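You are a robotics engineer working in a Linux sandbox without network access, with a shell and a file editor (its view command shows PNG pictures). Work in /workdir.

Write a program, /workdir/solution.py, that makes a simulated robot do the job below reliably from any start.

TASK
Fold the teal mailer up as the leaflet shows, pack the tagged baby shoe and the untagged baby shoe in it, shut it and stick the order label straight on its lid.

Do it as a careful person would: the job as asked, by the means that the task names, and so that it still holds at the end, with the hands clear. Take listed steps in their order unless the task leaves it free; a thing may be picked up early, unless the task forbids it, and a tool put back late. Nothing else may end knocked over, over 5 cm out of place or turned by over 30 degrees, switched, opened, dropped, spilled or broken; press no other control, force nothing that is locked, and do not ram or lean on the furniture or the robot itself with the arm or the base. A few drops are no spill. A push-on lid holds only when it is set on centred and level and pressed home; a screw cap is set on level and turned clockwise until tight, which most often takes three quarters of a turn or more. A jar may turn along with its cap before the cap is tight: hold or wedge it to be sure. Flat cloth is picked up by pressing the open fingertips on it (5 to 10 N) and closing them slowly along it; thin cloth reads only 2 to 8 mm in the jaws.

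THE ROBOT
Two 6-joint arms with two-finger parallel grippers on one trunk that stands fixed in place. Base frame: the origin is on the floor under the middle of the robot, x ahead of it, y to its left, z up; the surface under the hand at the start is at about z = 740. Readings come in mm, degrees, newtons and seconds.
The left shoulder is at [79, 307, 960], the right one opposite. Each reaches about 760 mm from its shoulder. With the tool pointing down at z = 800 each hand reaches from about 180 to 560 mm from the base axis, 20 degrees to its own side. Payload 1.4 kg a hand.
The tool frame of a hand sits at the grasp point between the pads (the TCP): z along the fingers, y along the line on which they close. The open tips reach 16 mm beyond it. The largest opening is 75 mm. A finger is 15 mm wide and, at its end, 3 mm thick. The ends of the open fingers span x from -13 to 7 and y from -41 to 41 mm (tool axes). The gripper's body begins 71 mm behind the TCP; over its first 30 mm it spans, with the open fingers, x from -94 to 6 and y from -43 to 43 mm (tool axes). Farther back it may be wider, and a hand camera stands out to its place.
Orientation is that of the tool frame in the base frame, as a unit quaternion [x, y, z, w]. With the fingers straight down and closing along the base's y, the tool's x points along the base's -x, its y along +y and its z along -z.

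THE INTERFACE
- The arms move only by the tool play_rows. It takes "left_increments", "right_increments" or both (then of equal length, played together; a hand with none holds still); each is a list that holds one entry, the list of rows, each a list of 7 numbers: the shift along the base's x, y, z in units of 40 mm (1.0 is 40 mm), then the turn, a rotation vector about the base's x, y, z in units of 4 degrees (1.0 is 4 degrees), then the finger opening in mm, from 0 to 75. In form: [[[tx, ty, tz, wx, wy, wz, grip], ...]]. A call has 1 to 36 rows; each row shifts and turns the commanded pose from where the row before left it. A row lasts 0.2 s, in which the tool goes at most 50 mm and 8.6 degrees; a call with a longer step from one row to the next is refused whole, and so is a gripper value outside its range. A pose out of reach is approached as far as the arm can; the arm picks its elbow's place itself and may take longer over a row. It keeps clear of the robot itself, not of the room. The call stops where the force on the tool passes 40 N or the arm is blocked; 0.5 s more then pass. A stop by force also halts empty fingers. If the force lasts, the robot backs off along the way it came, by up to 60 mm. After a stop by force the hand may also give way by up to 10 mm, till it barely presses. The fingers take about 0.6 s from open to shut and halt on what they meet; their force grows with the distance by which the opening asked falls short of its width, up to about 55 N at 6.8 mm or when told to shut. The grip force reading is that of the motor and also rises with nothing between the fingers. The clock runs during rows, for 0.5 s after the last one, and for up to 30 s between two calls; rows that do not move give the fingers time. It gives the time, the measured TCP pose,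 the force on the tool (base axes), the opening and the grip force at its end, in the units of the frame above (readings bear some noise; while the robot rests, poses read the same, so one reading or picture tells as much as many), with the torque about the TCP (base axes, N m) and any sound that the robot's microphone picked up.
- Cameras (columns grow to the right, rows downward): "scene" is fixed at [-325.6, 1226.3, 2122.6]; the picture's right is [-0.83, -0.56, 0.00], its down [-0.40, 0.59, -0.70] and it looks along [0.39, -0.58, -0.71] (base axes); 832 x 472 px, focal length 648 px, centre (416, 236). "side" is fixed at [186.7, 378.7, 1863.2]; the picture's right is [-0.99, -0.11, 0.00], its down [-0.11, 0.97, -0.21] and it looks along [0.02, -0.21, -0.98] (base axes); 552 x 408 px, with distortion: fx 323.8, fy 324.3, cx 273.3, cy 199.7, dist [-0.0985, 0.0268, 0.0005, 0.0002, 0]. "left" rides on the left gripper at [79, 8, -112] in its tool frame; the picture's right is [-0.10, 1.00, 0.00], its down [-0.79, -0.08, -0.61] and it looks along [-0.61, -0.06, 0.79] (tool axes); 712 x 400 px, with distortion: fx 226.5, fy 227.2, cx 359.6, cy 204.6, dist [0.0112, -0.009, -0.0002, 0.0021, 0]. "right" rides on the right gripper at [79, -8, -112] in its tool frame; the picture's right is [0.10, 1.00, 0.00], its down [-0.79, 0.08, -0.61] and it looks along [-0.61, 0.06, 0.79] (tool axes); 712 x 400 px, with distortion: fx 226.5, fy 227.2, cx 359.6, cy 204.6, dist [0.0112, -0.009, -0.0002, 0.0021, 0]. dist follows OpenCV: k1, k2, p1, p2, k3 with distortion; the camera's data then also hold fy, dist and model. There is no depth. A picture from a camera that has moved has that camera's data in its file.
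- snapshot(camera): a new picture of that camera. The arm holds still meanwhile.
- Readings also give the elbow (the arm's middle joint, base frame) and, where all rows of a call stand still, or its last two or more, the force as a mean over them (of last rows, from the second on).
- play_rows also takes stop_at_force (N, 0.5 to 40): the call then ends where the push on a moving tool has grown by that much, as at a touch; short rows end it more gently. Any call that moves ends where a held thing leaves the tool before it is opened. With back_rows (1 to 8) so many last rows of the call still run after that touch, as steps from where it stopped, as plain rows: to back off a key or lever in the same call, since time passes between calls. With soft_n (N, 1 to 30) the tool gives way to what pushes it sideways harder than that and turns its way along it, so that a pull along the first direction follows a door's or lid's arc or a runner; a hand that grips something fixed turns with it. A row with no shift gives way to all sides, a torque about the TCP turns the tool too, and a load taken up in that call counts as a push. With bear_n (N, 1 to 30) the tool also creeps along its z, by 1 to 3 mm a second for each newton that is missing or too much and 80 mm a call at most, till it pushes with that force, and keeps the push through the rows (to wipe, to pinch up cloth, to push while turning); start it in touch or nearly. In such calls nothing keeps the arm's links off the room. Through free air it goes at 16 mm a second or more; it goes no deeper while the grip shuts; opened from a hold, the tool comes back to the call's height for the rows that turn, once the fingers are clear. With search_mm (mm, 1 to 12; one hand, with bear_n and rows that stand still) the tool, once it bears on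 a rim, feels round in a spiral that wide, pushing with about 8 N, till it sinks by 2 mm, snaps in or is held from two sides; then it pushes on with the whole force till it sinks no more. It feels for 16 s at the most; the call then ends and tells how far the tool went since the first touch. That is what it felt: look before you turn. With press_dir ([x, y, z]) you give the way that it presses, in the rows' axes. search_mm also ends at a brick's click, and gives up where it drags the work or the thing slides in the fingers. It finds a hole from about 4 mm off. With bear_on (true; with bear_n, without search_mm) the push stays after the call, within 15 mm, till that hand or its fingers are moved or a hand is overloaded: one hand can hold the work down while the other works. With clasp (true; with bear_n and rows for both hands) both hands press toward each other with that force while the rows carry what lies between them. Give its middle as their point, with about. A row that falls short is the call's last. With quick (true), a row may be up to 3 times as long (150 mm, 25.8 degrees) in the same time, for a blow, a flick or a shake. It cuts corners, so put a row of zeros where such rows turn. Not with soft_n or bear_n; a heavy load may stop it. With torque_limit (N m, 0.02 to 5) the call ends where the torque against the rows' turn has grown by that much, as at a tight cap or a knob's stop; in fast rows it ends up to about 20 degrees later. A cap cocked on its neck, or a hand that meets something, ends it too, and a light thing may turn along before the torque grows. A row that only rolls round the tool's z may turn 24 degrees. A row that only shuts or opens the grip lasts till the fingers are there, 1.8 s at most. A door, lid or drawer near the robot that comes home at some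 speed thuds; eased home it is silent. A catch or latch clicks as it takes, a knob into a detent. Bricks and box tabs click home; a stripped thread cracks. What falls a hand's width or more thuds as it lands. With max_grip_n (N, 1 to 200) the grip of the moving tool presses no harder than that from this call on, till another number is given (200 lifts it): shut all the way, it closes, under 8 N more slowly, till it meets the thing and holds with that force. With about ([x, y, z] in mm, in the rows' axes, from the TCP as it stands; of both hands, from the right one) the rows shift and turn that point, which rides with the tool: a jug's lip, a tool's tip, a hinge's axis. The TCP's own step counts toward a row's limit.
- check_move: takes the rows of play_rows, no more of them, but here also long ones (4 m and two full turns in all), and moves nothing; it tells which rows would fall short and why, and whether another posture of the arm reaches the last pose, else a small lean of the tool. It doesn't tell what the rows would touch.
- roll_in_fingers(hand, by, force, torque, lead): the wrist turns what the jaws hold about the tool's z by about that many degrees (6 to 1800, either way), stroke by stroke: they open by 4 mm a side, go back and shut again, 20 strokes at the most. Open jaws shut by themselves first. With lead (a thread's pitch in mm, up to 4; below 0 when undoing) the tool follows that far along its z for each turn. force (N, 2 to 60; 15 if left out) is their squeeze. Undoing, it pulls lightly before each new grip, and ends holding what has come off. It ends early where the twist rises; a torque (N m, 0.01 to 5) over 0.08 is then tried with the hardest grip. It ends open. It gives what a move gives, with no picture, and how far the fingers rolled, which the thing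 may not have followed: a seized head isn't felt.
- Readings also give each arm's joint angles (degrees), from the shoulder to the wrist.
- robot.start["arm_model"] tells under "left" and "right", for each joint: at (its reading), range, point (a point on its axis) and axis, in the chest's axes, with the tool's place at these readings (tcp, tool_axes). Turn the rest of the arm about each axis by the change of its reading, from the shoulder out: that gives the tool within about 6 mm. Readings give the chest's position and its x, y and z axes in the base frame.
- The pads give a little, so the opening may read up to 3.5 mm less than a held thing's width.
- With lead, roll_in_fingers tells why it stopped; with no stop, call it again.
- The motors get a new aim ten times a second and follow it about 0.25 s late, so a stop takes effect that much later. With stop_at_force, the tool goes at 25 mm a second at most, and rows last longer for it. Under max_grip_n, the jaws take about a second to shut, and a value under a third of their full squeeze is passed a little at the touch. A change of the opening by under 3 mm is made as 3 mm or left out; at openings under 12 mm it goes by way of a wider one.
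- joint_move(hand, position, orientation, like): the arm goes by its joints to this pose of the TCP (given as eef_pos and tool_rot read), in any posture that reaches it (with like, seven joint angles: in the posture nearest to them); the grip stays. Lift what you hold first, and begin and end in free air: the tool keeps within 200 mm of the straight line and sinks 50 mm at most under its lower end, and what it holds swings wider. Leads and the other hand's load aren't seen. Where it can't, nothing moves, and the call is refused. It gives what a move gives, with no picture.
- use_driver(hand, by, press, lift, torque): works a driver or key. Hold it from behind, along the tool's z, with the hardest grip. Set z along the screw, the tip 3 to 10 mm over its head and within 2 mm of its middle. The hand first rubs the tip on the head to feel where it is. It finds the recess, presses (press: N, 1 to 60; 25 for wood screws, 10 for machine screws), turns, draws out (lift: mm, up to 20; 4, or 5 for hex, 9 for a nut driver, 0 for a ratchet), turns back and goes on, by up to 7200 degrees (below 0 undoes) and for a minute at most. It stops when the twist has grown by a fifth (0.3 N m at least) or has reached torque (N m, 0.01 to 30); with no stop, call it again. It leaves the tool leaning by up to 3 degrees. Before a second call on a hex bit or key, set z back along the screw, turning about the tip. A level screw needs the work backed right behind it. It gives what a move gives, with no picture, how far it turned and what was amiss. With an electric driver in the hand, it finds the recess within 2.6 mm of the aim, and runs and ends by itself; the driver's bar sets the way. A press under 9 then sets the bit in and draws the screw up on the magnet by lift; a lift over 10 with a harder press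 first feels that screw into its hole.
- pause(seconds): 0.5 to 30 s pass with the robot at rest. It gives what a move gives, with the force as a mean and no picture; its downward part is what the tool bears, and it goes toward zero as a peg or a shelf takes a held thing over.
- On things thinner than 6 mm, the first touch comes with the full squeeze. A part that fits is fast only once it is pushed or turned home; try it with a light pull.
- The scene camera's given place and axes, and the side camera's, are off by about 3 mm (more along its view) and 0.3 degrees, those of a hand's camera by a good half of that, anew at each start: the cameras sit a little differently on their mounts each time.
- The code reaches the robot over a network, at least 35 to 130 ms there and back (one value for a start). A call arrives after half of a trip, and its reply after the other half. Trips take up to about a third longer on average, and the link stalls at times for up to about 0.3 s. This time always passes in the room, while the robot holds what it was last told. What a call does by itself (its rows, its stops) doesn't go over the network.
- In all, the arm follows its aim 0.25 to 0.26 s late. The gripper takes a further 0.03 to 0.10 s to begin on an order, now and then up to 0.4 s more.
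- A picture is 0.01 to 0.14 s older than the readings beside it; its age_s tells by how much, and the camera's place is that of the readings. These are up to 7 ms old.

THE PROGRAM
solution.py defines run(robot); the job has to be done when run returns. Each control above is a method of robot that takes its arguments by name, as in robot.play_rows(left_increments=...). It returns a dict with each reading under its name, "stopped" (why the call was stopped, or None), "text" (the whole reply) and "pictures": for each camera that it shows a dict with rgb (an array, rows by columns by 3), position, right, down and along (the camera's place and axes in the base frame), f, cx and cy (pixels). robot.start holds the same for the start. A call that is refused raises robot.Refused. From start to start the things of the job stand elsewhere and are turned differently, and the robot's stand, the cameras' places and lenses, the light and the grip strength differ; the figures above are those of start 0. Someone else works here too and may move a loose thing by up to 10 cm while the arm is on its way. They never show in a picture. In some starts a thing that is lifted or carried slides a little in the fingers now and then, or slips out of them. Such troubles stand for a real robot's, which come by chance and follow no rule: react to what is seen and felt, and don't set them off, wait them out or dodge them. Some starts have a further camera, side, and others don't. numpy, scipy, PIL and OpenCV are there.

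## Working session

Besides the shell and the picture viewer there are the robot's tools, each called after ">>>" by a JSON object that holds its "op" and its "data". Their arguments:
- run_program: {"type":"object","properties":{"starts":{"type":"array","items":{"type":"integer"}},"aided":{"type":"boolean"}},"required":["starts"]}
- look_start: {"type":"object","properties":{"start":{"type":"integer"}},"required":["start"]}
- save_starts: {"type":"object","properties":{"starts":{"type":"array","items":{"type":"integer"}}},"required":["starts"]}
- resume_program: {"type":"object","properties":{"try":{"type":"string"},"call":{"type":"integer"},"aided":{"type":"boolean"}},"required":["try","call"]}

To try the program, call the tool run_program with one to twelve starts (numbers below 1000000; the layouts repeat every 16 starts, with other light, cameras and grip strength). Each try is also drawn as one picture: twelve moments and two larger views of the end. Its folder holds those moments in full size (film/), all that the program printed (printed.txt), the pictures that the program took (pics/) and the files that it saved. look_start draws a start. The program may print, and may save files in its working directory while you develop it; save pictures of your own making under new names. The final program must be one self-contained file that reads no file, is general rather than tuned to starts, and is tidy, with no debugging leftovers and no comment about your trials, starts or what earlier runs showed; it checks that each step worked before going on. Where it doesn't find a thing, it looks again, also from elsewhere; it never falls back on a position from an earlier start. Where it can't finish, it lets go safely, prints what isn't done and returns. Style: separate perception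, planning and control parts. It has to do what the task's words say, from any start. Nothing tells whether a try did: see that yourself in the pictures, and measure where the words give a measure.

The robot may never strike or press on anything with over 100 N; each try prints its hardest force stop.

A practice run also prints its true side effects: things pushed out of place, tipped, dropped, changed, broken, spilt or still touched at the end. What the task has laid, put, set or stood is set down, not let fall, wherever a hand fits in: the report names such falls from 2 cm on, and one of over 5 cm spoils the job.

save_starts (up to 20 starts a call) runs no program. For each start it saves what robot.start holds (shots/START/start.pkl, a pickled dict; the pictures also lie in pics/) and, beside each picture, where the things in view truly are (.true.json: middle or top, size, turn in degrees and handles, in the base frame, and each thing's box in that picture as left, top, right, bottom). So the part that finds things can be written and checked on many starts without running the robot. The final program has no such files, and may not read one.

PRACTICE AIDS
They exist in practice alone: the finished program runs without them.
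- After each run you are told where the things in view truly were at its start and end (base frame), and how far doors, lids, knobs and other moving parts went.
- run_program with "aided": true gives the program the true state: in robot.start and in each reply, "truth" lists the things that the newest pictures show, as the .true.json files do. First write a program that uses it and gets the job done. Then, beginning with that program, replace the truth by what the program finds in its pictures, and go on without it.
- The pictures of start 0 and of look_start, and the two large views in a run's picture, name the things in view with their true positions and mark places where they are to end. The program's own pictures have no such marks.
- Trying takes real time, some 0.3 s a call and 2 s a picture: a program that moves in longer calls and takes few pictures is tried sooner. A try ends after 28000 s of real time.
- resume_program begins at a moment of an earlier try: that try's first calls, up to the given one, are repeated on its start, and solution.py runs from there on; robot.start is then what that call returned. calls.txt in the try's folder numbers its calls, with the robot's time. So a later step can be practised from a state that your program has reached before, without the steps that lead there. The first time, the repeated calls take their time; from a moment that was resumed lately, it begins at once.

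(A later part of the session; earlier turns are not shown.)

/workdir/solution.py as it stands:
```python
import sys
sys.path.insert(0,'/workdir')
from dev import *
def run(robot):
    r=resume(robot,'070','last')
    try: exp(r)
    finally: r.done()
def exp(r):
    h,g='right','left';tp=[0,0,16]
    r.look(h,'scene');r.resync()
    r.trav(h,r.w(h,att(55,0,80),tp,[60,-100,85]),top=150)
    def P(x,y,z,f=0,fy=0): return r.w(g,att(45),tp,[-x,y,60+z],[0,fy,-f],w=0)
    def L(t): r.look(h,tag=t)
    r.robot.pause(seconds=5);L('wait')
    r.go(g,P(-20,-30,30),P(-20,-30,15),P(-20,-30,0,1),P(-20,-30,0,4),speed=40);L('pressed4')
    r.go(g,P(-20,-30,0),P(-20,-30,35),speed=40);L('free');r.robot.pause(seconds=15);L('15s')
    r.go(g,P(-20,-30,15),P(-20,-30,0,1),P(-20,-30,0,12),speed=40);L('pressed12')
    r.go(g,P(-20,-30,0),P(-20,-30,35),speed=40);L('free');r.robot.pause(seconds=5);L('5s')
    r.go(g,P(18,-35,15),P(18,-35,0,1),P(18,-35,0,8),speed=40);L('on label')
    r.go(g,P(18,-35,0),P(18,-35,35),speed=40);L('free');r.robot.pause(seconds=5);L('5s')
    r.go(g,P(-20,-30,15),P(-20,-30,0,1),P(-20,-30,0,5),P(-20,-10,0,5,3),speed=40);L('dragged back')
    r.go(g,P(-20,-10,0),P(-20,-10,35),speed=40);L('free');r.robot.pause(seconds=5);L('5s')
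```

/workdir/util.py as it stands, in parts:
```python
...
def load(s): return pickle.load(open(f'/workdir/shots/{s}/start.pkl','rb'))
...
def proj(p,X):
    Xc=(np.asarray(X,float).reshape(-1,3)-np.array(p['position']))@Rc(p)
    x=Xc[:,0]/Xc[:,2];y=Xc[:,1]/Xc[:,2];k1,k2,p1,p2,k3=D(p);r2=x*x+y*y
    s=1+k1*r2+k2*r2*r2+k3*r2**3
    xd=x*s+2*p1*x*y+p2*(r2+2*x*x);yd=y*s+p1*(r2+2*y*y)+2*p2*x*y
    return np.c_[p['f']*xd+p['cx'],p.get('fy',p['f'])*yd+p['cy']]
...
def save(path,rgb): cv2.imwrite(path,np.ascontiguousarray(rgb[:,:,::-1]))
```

```bash
cd /workdir; cat util.py; ls runs/044*; ls runs/034*
```

```text
import numpy as np, cv2, json, pickle, glob
from scipy.spatial.transform import Rotation as Rot
def load(s): return pickle.load(open(f'/workdir/shots/{s}/start.pkl','rb'))
def truth(s):
    th={}
    for f in glob.glob(f'/workdir/shots/{s}/pics/*.true.json'):
        for t in json.load(open(f))['things']: th[t['name']]=t
    return th
def K(p): return np.array([[p['f'],0,p['cx']],[0,p.get('fy',p['f']),p['cy']],[0,0,1.]])
def D(p): return np.array(p.get('dist',[0,0,0,0,0]),float)
def Rc(p): return np.array([p['right'],p['down'],p['along']],float).T
def ray(p,uv):
    n=cv2.undistortPoints(np.array(uv,float).reshape(-1,1,2),K(p),D(p)).reshape(-1,2)
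    d=np.c_[n,np.ones(len(n))]@Rc(p).T
    return d/np.linalg.norm(d,axis=1,keepdims=True)
def proj(p,X):
    Xc=(np.asarray(X,float).reshape(-1,3)-np.array(p['position']))@Rc(p)
    x=Xc[:,0]/Xc[:,2];y=Xc[:,1]/Xc[:,2];k1,k2,p1,p2,k3=D(p);r2=x*x+y*y
    s=1+k1*r2+k2*r2*r2+k3*r2**3
    xd=x*s+2*p1*x*y+p2*(r2+2*x*x);yd=y*s+p1*(r2+2*y*y)+2*p2*x*y
    return np.c_[p['f']*xd+p['cx'],p.get('fy',p['f'])*yd+p['cy']]
def tri(ps,uvs):
    A=np.zeros((3,3));b=np.zeros(3)
    for p,uv in zip(ps,uvs):
        d=ray(p,uv)[0];M=np.eye(3)-np.outer(d,d);A+=M;b+=M@np.array(p['position'])
    return np.linalg.solve(A,b)
def onz(p,uv,z):
    d=ray(p,uv);o=np.array(p['position']);return o+d*((z-o[2])/d[:,2])[:,None]
def ortho(p,z,x0=0,x1=900,y0=-650,y1=750,res=2.):
    X,Y=np.meshgrid(np.arange(x1,x0,-res),np.arange(y1,y0,-res),indexing='ij')
    uv=proj(p,np.c_[X.ravel(),Y.ravel(),np.full(X.size,z)]).astype(np.float32)
    return cv2.remap(p['rgb'],uv[:,0].reshape(X.shape),uv[:,1].reshape(X.shape),cv2.INTER_LINEAR)
def loadpic(path):
    p=json.load(open(path[:-4]+'.json'));p['rgb']=cv2.imread(path)[:,:,::-1].copy();return p
def save(path,rgb): cv2.imwrite(path,np.ascontiguousarray(rgb[:,:,::-1]))
calls.txt
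ck_last.pkl
ck_near.pkl
ck_tuck.pkl
film
film.png
log.txt
pics
pics.pkl
printed.txt
raw.pkl
solution.py
calls.txt
ck_held.pkl
ck_last.pkl
film
film.png
log.txt
pics
pics.pkl
printed.txt
raw.pkl
solution.py
```

```bash
cd /workdir && sed -n '/^def wing/,/^def exp/p' tmp/s041.py; sed -n '/^def /,$p' runs/044*/solution.py | sed -n '5,60p'; echo ==== 045; sed -n '/^def exp/,$p' runs/045*/solution.py; echo ==== 038;  sed -n '/^def exp/,$p' runs/038*/solution.py; echo ==== 034; sed -n '/^def run/,$p' runs/034*/solution.py; echo === 066;  sed -n '/^def exp/,$p' runs/067*/solution.py; python3 tmp/lay.py
```

```text
def wing(r,h,sy,x=195):
    run=sy*Y;hinge=np.array([x,sy*77.4,0]);L=50.1;k=.002
    R=att(20,0,90);s=np.sign(R[:,1]@-run);tp=np.array([5,3*s,16])
    u=lambda a:run*cosd(a)+Z*sind(a);t=lambda a:Z*cosd(a)-run*sind(a)
    hold=lambda b: r.go('left',r.w('left',att(45),[0,0,16],[-155,-10,1.7],[0,b*sy,-14]),speed=60)
    hold(3)
    R1=r.lift(h,R,tp,hinge[:2],run[:2],L,k,36,mid=26,var=[(-4,4.5,.6)]*3,down=4.5);r.look(h)
    r.go(h,r.w(h,R,tp,hinge+L*u(36)+15*run+5*Z),r.w(h,R,tp,hinge+60*run+8*Z),r.w(h,R,tp,hinge+58*run+3*Z),speed=80);r.look(h)
    c=tp+[0,2*s,-7]
    r.go(h,*[r.w(h,R,c,hinge+L*u(a),mf(a,k)/L*t(a)-F*u(a)) for a,F in((12,0),(12,4),(25,4),(40,3),(55,2))],speed=40);r.say(r.now(h,tp));r.look(h)
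    r.go(h,*[r.w(h,R,tp,hinge+q*u(a),(mf(a,k)/q+e)*t(a)) for q,a,e in((35,75,0),(35,100,0),(35,125,0))],speed=50);r.say(r.now(h,tp));r.look(h)
    hold(0)
    r.go(h,*[r.w(h,R,tp,hinge+q*u(a),(mf(a,k)/q+e)*t(a)) for q,a,e in((36,150,0),(36,170,1),(36,175,6))],speed=40);r.say(r.now(h,tp));r.look(h)
    r.go(h,*[r.w(h,R,tp,hinge+q*u(a)) for q,a in((36,165),(40,130),(65,100))],speed=100);r.look(h,'scene')
def exp(r):
def wing(r,h,sy,x=195):
    run=sy*Y;hinge=np.array([x,sy*77.4,0]);L=50.1;k=.002
    R=att(20,0,90);s=np.sign(R[:,1]@-run);tp=np.array([5,3*s,16])
    u=lambda a:run*cosd(a)+Z*sind(a);t=lambda a:Z*cosd(a)-run*sind(a)
    hold=lambda b: r.go('left',r.w('left',att(45),[0,0,16],[-155,-10,1.7],[0,b*sy,-14]),speed=60)
    hold(3)
    R1=r.lift(h,R,tp,hinge[:2],run[:2],L,k,36,mid=26,var=[(-4,4.5,.6)]*3,down=4.5);r.look(h)
    r.go(h,r.w(h,R,tp,hinge+L*u(36)+15*run+5*Z),r.w(h,R,tp,hinge+60*run+8*Z),r.w(h,R,tp,hinge+58*run+3*Z),speed=80);r.look(h)
    c=tp+[0,2*s,-7]
    r.go(h,*[r.w(h,R,c,hinge+L*u(a),mf(a,k)/L*t(a)-F*u(a)) for a,F in((12,0),(12,4),(25,4),(40,3),(55,2),(70,1),(85,0))],speed=40);r.say(r.now(h,tp));r.look(h)
    r.go(h,*[r.w(h,R,tp,hinge+q*u(a),(mf(a,k)/q+e)*t(a)) for q,a,e in((38,100,0),(35,125,0))],speed=50);r.say(r.now(h,tp));r.look(h)
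    hold(0)
    r.go(h,*[r.w(h,R,tp,hinge+q*u(a),(mf(a,k)/q+e)*t(a)) for q,a,e in((36,150,0),(36,170,1),(36,175,6))],speed=40);r.say(r.now(h,tp));r.look(h)
    r.go(h,*[r.w(h,R,tp,hinge+q*u(a)) for q,a in((36,165),(40,130),(65,100))],speed=100);r.look(h,'scene')
def exp(r):
    h,g='right','left'
    wing(r,h,-1);r.ck('near')
    P=spin(Y*-25);tp=[3,3,16];y=-10;L=53;k=.003
    r.go(g,r.w(g,att(45),[0,0,16],[-155,-10,1.7],[-3,0,-14]),speed=60)
    r.go(h,r.w(h,att(20,0,90),tp,[200,-90,90]),r.w(h,att(0),tp,[300,y,90]),speed=200)
    R=r.lift(h,att(0),tp,[241.8,y],[1,0],53,.003,36,mid=26,var=[(-4,6,.6)]*3);r.look(h);tp=[0,3,16]
    r.go(h,r.w(h,R,tp,[305,y,40]),r.w(h,att(56)@P,tp,[312,y,25]),r.w(h,att(56)@P,tp,[302,y,6]),speed=120);r.look(h)
    A=lambda a: att(np.interp(a,[70,150],[56,35]))@P
    r.go(h,*[r.w(h,A(a),tp,pol(40,a,241.8,y),mf(a,k)/40*tang(a)) for a in(8,25,45,65,85,105,125)],speed=60);r.say(r.now(h,tp));r.look(h)
    r.go(h,*[r.w(h,A(a),tp,pol(40,a,241.8,y),mf(a,k)/40*tang(a)) for a in(140,155)],speed=60);r.say(r.now(h,tp));r.look(h,'scene')
    r.go(h,*[r.w(h,A(a),tp,pol(q,a,241.8,y)) for q,a in((40,130),(42,90),(60,50))],speed=100);r.look(h,'scene');r.ck('tuck')
==== 045
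def exp(r):
    h,g='right','left';y=-10;tp=[3,3,16]
    r.go(g,r.w(g,att(45),[0,0,16],[-155,-10,1.7],[-3,0,-14]),speed=60)
    r.go(h,r.w(h,att(20,0,90),tp,[200,-90,90]),r.w(h,att(0),tp,[300,y,90]),speed=200)
    r.flap(h,lambda a:att(np.interp(a,[30,100],[0,25])),[241.8,y],[1,0],53,.003,160,F=6,press=1)
    r.ck('tuck')
    r.off(g,90);r.go(g,r.w(g,att(22),[0,0,16],[20,y,90]),speed=200);r.press(g,att(22),[20,y],20);r.ck('held3')
    tp=[0,3,16];R=att(25)
    r.go(h,r.w(h,R,tp,[285,y,70]),r.w(h,R,tp,[270,y,12]),speed=120)
    H=np.array([100,y,0]);u=lambda a:np.array([cosd(a),0,sind(a)])
    r.go(h,*[r.w(h,R,tp,H+143*u(a),t*tang(a)-F*u(a)) for a,t,F in((4,0,0),(4,0,4),(20,.5,4),(35,.7,4))],speed=50);r.say(r.now(h,tp));r.look(h)
    r.go(h,*[r.w(h,R,tp,H+143*u(a),t*tang(a)-F*u(a)) for a,t,F in((50,.8,4),(62,1,3))],speed=50);r.say(r.now(h,tp));r.look(h,'scene')
    r.go(h,r.w(h,R,tp,H+165*u(62)),r.w(h,R,tp,H+180*u(30)),speed=100);r.look(h,'scene');r.ck('raised')
==== 038
def exp(r):
    h,g='left','right';tp=[3,3,16];y=-30
    for i in range(2):
        R=r.lift(h,att(0),tp,[62,y],[1,0],58.1,.003,36,mid=36,var=[(-4,6,.6)]*3)
        r.go(h,r.w(h,R,tp,[135,y,30]),speed=80);r.look(h)
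        if r.ang.get('F',99)>8: break
    tp=[0,3,16]
    r.go(h,r.w(h,att(58),tp,[135,y,20]),r.w(h,att(58),tp,[122,y,7]),speed=120)
    r.go(h,*crank(r,h,y,[8,20,35,50,70,90]),speed=50);r.say(r.now(h,tp));r.look(h)
    r.go(h,*crank(r,h,y,[110,130,145,156]),speed=50);r.say(r.now(h,tp));r.look(h)
    r.go(h,*[r.w(h,att(35),tp,pol(44,a,y=y)) for a in(130,100,70)],r.w(h,att(25),tp,[95,y,100]),speed=80);r.look(h);r.ck('F')
    if r.ang.get('F',99)<70: return
    r.resync();h,g=g,h;r.off(h,60);tp=[3,3,16];y=-10
    r.move({h:[r.w(h,att(0),tp,[304,y,60])],g:[r.w(g,att(22),[0,0,16],[20,y,100])]},speed=200)
    r.press(g,att(22),[20,y],20);r.ck('held2')
    R=r.lift(h,att(0),tp,[241.8,y],[1,0],53,.003,32,mid=32,var=[(-4,6,.6)]*3);r.go(h,r.w(h,R,tp,[310,y,30]),speed=80);r.look(h);tp=[0,3,16]
    if r.ang.get('T',99)<6: return
    r.go(h,r.w(h,att(58),tp,[310,y,20]),r.w(h,att(58),tp,[298,y,6]),speed=120)
    for path in ([(222,1.5),(218,8),(215,20)],[(185,40),(150,55)],[(100,62),(60,62),(44,65)]):
        r.go(h,*[r.w(h,att(58),tp,pol(q,a,y=y),mf(a,.003)/q*tang(a)) for q,a in path],speed=70);r.say(r.now(h,tp));r.look(h,'scene')
    r.ck('B65')
    r.go(h,*crank(r,h,y,[80,95,110]),speed=50);r.say(r.now(h,tp));r.look(h)
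    r.go(h,*crank(r,h,y,[130,145,156]),speed=50);r.say(r.now(h,tp));r.look(h,'scene')
    r.go(h,*[r.w(h,att(58),tp,pol(44,a,y=y)) for a in(130,100,70)],r.w(h,att(58),tp,[200,y,40]),speed=80);r.look(h,'scene');r.ck('B')
==== 034
def run(robot):
    r=resume(robot,'033','turned')
    try: exp(r)
    finally: r.done()
def crank(r,h,y,angles,rad=44):
    tp=[0,3,16]
    return [r.w(h,att(np.interp(a,[70,150],[58,35])),tp,pol(rad,a,y=y),(mf(a,.003)/rad+np.interp(a,[140,160],[0,5]))*tang(a)) for a in angles]
def exp(r):
    r.slide(planar(400,-10,180))
    h,g='left','right';tp=[3,3,16];y=-30
    r.move({g:[r.w(g,att(40),[0,0,16],[30,y,60],w=0)],h:[r.w(h,att(0),tp,[130,y,60],w=0)]},speed=200)
    r.press(g,att(40),[30,y],20);r.ck('held')
    for i in range(2):
        R=r.lift(h,att(0),tp,[62,y],[1,0],58.1,.003,34,mid=34)
        r.go(h,r.w(h,R,tp,[135,y,30]),speed=80);r.look(h)
        if r.ang.get('F',99)>8: break
    tp=[0,3,16]
    r.go(h,r.w(h,att(58),tp,[135,y,20]),r.w(h,att(58),tp,[122,y,7]),speed=120)
    r.go(h,*crank(r,h,y,[8,20,35,50,70,90]),speed=50);r.say(r.now(h,tp));r.look(h)
    r.go(h,*crank(r,h,y,[110,130,145,156]),speed=50);r.say(r.now(h,tp));r.look(h)
    r.go(h,*[r.w(h,att(35),tp,pol(44,a,y=y)) for a in(130,100,70)],r.w(h,att(25),tp,[95,y,100]),speed=80);r.look(h);r.ck('F')
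    r.resync();h,g=g,h;r.off(h,60);tp=[3,3,16];y=-10
    r.move({h:[r.w(h,att(0),tp,[304,y,60])],g:[r.w(g,att(22),[0,0,16],[20,y,100])]},speed=200)
    r.press(g,att(22),[20,y],20);r.ck('held2')
    R=r.lift(h,att(0),tp,[241.8,y],[1,0],53,.003,30);r.go(h,r.w(h,R,tp,[310,y,30]),speed=80);r.look(h);tp=[0,3,16]
    r.go(h,r.w(h,att(58),tp,[310,y,20]),r.w(h,att(58),tp,[298,y,6]),speed=120)
    for path in ([(222,1.5),(218,8),(215,20)],[(185,40),(150,55)],[(100,62),(60,62),(44,65)]):
        r.go(h,*[r.w(h,att(58),tp,pol(q,a,y=y),mf(a,.003)/q*tang(a)) for q,a in path],speed=70);r.say(r.now(h,tp));r.look(h)
    r.ck('B65')
    r.go(h,*crank(r,h,y,[80,95,110]),speed=50);r.say(r.now(h,tp));r.look(h)
    r.go(h,*crank(r,h,y,[130,145,156]),speed=50);r.say(r.now(h,tp));r.look(h,'scene')
    r.go(h,*[r.w(h,att(58),tp,pol(44,a,y=y)) for a in(130,100,70)],r.w(h,att(58),tp,[200,y,40]),speed=80);r.look(h,'scene');r.ck('B')
=== 066
def exp(r):
    h,g='right','left';tp=[0,0,16];y=-20
    r.off(h,110);r.walls(h,g);r.ck('earheld');assert not r.ang or r.ang['Lo']>20
    r.rollin(h);r.ck('side1');assert not r.ang or r.ang['Ri']>80
    def O(k,z,w,x=83.3,yy=y,a=12,f=0): return r.w(k,att(0,a),[0,0,16],[x,yy,z],[0,0,-f],w=w)
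    r.go(h,O(h,13,6),O(h,13,18),O(h,13,18),O(h,75,18,yy=-25),max_grip_n=200);r.go(h,r.w(h,att(20,12),tp,[45,-25,80],w=0));r.press(h,att(20,12),[26,-25],14);r.off(g,70)
    r.rollin(g);r.ck('side2');assert not r.ang or r.ang['Li']>80
    r.go(g,O(g,13,6),O(g,13,18),O(g,13,18),O(g,75,18,yy=-30),O(g,130,18,220,-60),max_grip_n=200);r.off(h,100);r.go(h,O(h,130,18,220,-60));r.look('scene');r.resync();r.ck('box')
    Lb=planar(542,-427,-55+90)
    for p,t,a in (([-120,0,200],10,0),([-90,0,110],45,0),([-60,90,80],40,-70)):
        r.trav(h,Way(Lb@place(spin(Z*a)@spin(Y*-t)@DOWN,np.array(tp,float),p),75),top=150);r.look(h)
    r.trav(h,O(h,150,18,260,-60),top=150);r.look('scene')
    r.shoe('tagged baby shoe',23);r.shoe('untagged baby shoe',-25);r.resync();r.ck('packed')
    assert abs(r.T['teal mailer']['tilt'])<3
    r.shut(h,g,160)
```

View /workdir/tmp/o.png

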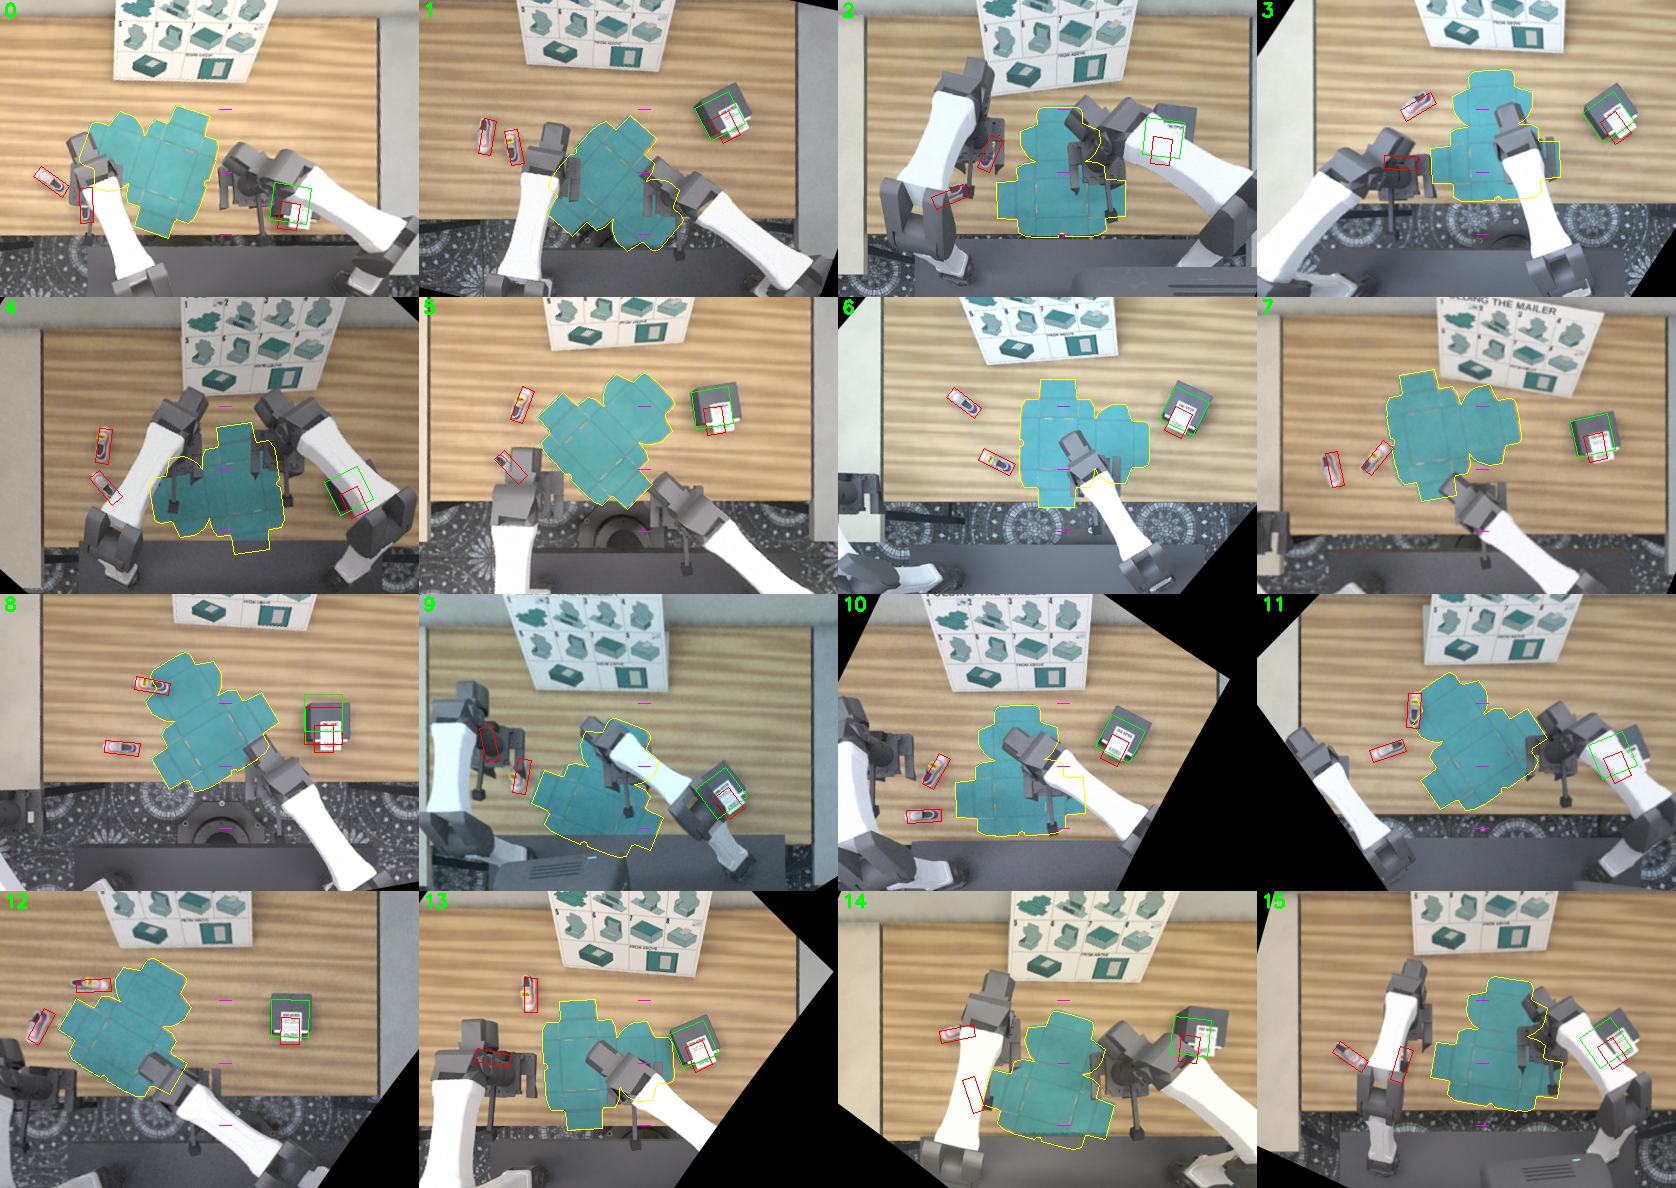

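```bash
cd /workdir && python3 - <<'E'
from util import *
ims=[]
for s in range(16):
    st=load(s);p=st['pictures']['scene'];print(s,np.round(p['position']),round(p['f']),p['rgb'].shape,list(st['pictures']),np.round(st['left_eef_pos']),np.round(st['right_eef_pos']))
    u,v=proj(p,[450,50,740])[0];w=int(p['f']/np.linalg.norm(np.array(p['position'])-[450,50,740])*680)
    ims.append(cv2.resize(cv2.getRectSubPix(p['rgb'],(2*w,int(1.4*w)),(u,v)),(420,294)))
save('tmp/o.png',np.vstack([np.hstack(ims[i:i+4]) for i in range(0,16,4)]))
E
grep -l "cal3" tmp/*.py runs/*/solution.py | head; ls runs | tr '\n' ' '
```

```text
0 [-326. 1226. 2123.] 648 (472, 832, 3) ['scene', 'right', 'left', 'side'] [276. 402. 955.] [270.  39. 956.]
1 [ 307.  906. 1349.] 476 (472, 832, 3) ['scene', 'right', 'left', 'side'] [306. 255. 956.] [271. -25. 956.]
2 [ 690. -427. 1601.] 500 (472, 832, 3) ['scene', 'right', 'left', 'side'] [318. 235. 955.] [270. -51. 955.]
3 [ 385.  603. 1534.] 442 (472, 832, 3) ['scene', 'right', 'left', 'side'] [313. 111. 956.] [ 351. -181.  956.]
4 [ 126. -699. 1576.] 471 (472, 832, 3) ['scene', 'right', 'left', 'side'] [300. 146. 988.] [321. -86. 956.]
5 [ -10.  997. 1656.] 648 (472, 832, 3) ['scene', 'right', 'left', 'side'] [ 308.  290. 1032.] [270. -31. 956.]
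6 [ 104. -871. 1778.] 648 (472, 832, 3) ['scene', 'right', 'left', 'side'] [253. 477. 980.] [ 300. -139.  988.]
7 [ 312.  902. 1435.] 472 (472, 832, 3) ['scene', 'right', 'left', 'side'] [198. 520. 987.] [274. -13. 957.]
8 [ 392. -666. 1521.] 521 (472, 832, 3) ['scene', 'right', 'left', 'side'] [ 242.  484. 1016.] [ 319. -100.  979.]
9 [ 113.  861. 1433.] 637 (472, 832, 3) ['scene', 'right', 'left', 'side'] [ 294.  309. 1011.] [272.  -0. 956.]
10 [-266. 1083. 2150.] 648 (472, 832, 3) ['scene', 'right', 'left', 'side'] [330. 422. 956.] [269.  50. 956.]
11 [ 524.  824. 1463.] 531 (472, 832, 3) ['scene', 'right', 'left', 'side'] [261. 472. 996.] [ 317. -102.  956.]
12 [  30.  883. 1367.] 589 (472, 832, 3) ['scene', 'right', 'left', 'side'] [270. 395. 955.] [270.  39. 955.]
13 [ -63. 1107. 1563.] 648 (472, 832, 3) ['scene', 'right', 'left', 'side'] [291. 306. 978.] [271.  18. 980.]
14 [    3. -1008.  1622.] 648 (472, 832, 3) ['scene', 'right', 'left', 'side'] [ 322.  226. 1018.] [264. -64. 991.]
15 [ 724. -519. 1680.] 441 (472, 832, 3) ['scene', 'right', 'left', 'side'] [375. 224. 956.] [ 314. -118.  956.]
tmp/t1.py
tmp/t8.py
002_start0 003_start0 004_start0 005_start3 006_start3 007_start3 008_start3 009_start3 010_start3 011_start3 012_start3 013_start3 014_start3 015_start3 016_start3 017_start3 018_start3 019_start3 020_start3 021_start3 022_start3 023_start3 023_start6 023_start8 024_start3 025_start3 026_start3 027_start3 028_start3 029_start3 030_start3 031_start3 032_start3 033_start3 034_start3 035_start3 036_start3 037_start3 038_start3 039_start3 040_start3 041_start3 042_start3 043_start3 044_start3 045_start3 046_start3 047_start3 048_start3 049_start3 050_start3 051_start3 052_start3 053_start3 054_start3 055_start3 056_start3 057_start3 058_start3 059_start3 060_start3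 061_start3 062_start3 063_start3 064_start3 065_start3 066_start3 067_start3 068_start3 069_start3 070_start3 071_start3 
```

View /workdir/tmp/o.png

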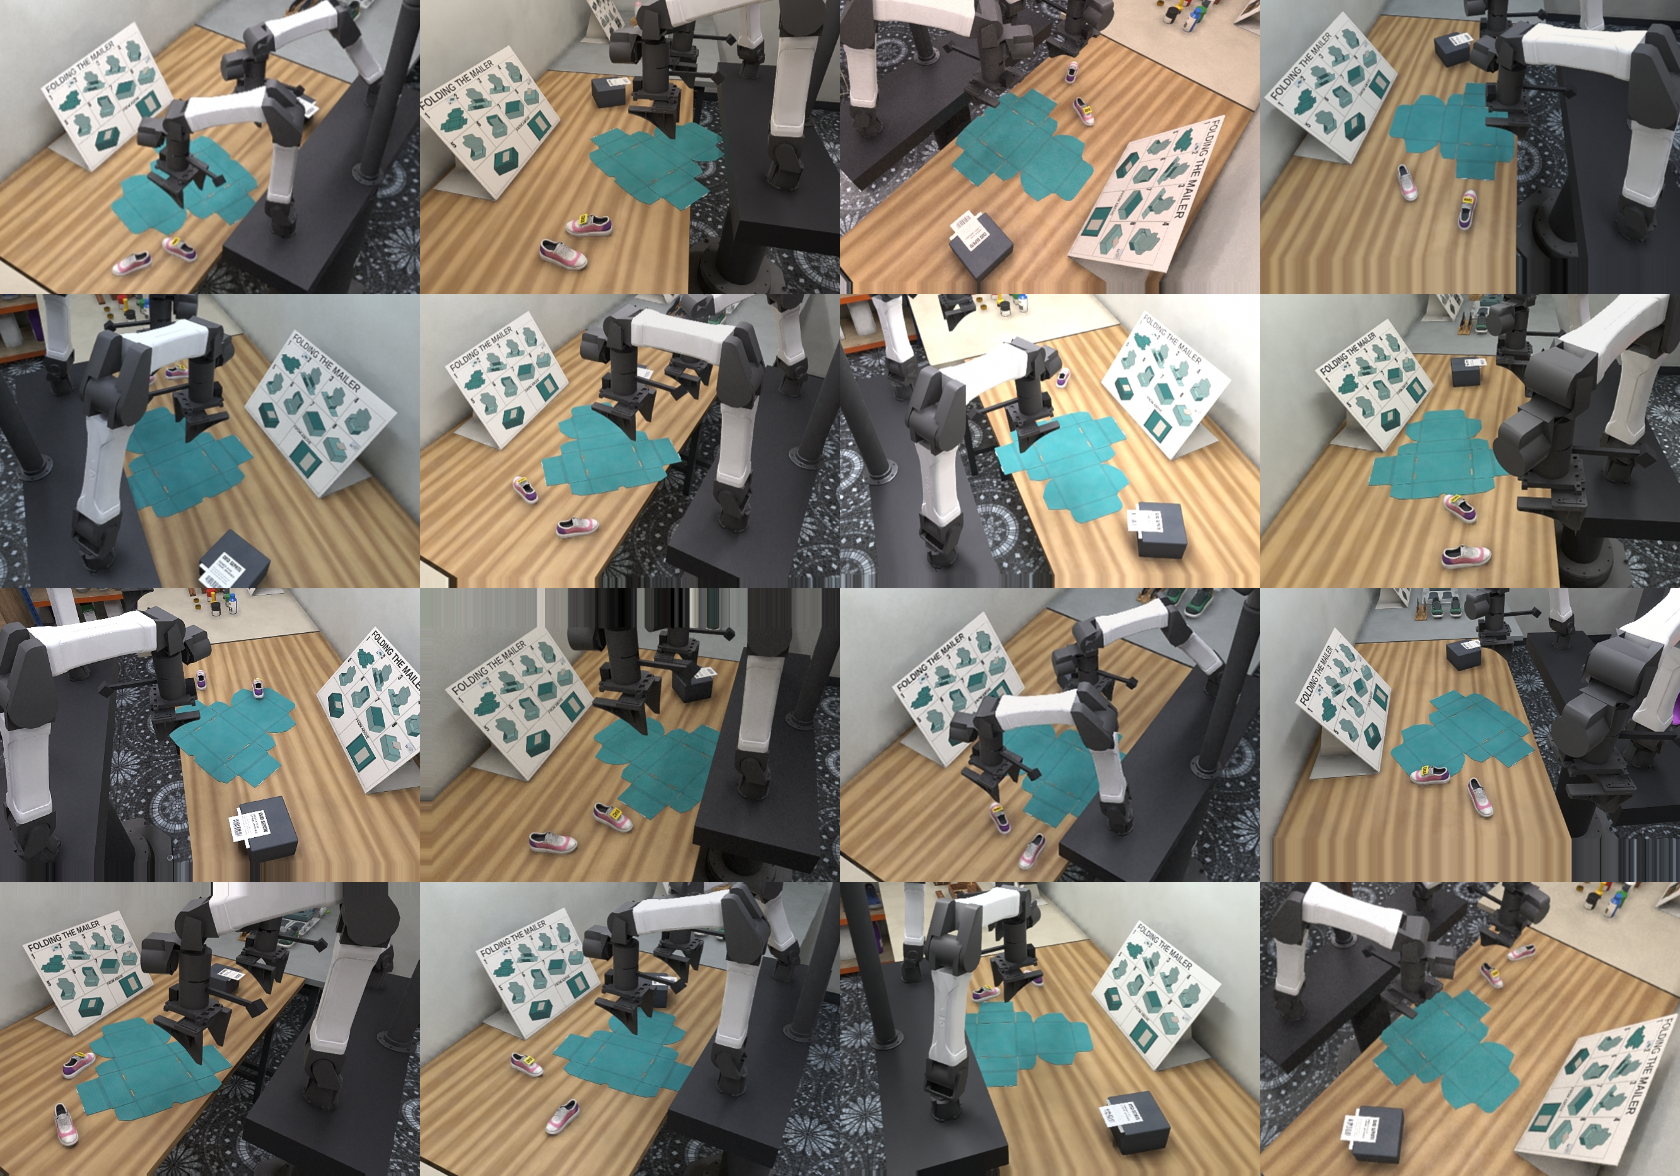

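```bash
cd /workdir && cat tmp/t8.py | head -50; sed -n 1,40p runs/005*/solution.py; python3 - <<'E'
from util import *
ims=[]
for s in range(16):
    st=load(s)
    ims.append(np.vstack([cv2.resize(st['pictures'][c]['rgb'][::-1,::-1],(285,160),interpolation=cv2.INTER_AREA) for c in('left','right')]))
ims+=[ims[0]*0]*2
save('tmp/o.png',np.vstack([np.hstack(ims[i:i+6]) for i in range(0,18,6)]))
E
```

```text
import sys;sys.path.insert(0,'/workdir')
from lib import *;import pickle,time
np.set_printoptions(suppress=True,precision=2,linewidth=170)
log,moves=pickle.load(open('runs/005_start3/log.pkl','rb'))
st=pickle.load(open('shots/3/start.pkl','rb'));c,y=pickle.load(open('tmp/poses.pkl','rb'))[3]
arms={h:Arm(h,st) for h in HANDS};B=planar(c[0],c[1],y)
qc={(m[1],m[4]['clock']):pose(m[3],m[2]) for m in moves};views=[];t=time.time()
for h,rd,r in log:
    a=arms[h];a.reading=rd;a.command=qc[(h,rd['clock'])];p=Picture(r['pictures'][h]);p.taken_by(a)
    f=fit_blank(p,invert(B)@p.pose)
    if f and p.opening>70: views.append((p,*f))
print(len(views),time.time()-t)
M={h:arms[h].model for h in HANDS}
def check():
    for h in HANDS:
        e=np.array([(B@c@invert(M[h].camera_in_tool()))[:3,3]-M[h].tool(p.posture)[:3,3] for p,c,_ in views if p.hand==h]);print(h,M[h].params,M[h].finger_shift,'rms',np.sqrt((e**2).mean(0)))
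for h in HANDS: calibrate_fingers(M[h],[v[0] for v in views if v[0].hand==h])
B,e=calibrate_arms(M,views[::4],B);print(B[:2,3],heading(B),e,time.time()-t);check()
B,e=calibrate_arms(M,views,planar(c[0],c[1],y));print(B[:2,3],heading(B),e,time.time()-t);check()
pickle.dump(({h:(M[h].params,M[h].finger_shift) for h in HANDS},B),open('tmp/cal3.pkl','wb'))
import sys,os
sys.path.insert(0,'/workdir')
from ex import *
def run(robot):
    e=Ex(robot);rng=np.random.default_rng(1)
    C=np.array([490,-40,740.])
    e.go('left',[300,400,950],DOWN)
    for h in ('right','left'):
        s=SG[h];n=0
        while n<22:
            yaw=-s*rng.uniform(-50,130);tilt=rng.uniform(0,50);az=-s*rng.uniform(-20,110)
            Rm=Rz(az)@Ry(-tilt)@Rz(yaw-az)@DOWN
            view=Rm@[-.35,0,.94]
            if view[2]>-.55: continue
            p=C+rng.uniform(-60,60,3)*[1,1,0]-view*rng.uniform(200,330)-Rm@[79,0,-112]
            if p[2]<790 or p[0]<250 or p[0]>560 or not pathok(h,*e.cmd[h][:2],p,Rm): continue
            e.go(h,p,Rm,tag='cal');e.snap(h);n+=1
        p=np.array([420,s*20-40,800.]);Rm=Rz(-s*60)@Ry(-20)@DOWN
        e.go(h,p+[0,0,60],Rm,0);e.go(h,p,Rm,0);e.snap(h)
        for ax in range(3):
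            for sg in [1]*6+[-1]*6:
                p=p+np.eye(3)[ax]*2*sg;e.go(h,p,Rm,tag='step')
        p[2]=765;e.go(h,p,Rm)
        for sg in [-1]*12+[1]*10:
            p=p+[0,0,3*sg];e.go(h,p,Rm,tag='press')
        e.go(h,p+[0,0,100],Rm,75)
        e.go(h,[300,s*330,950],DOWN)
    pickle.dump((e.log,e.moves),open('log.pkl','wb'))
```

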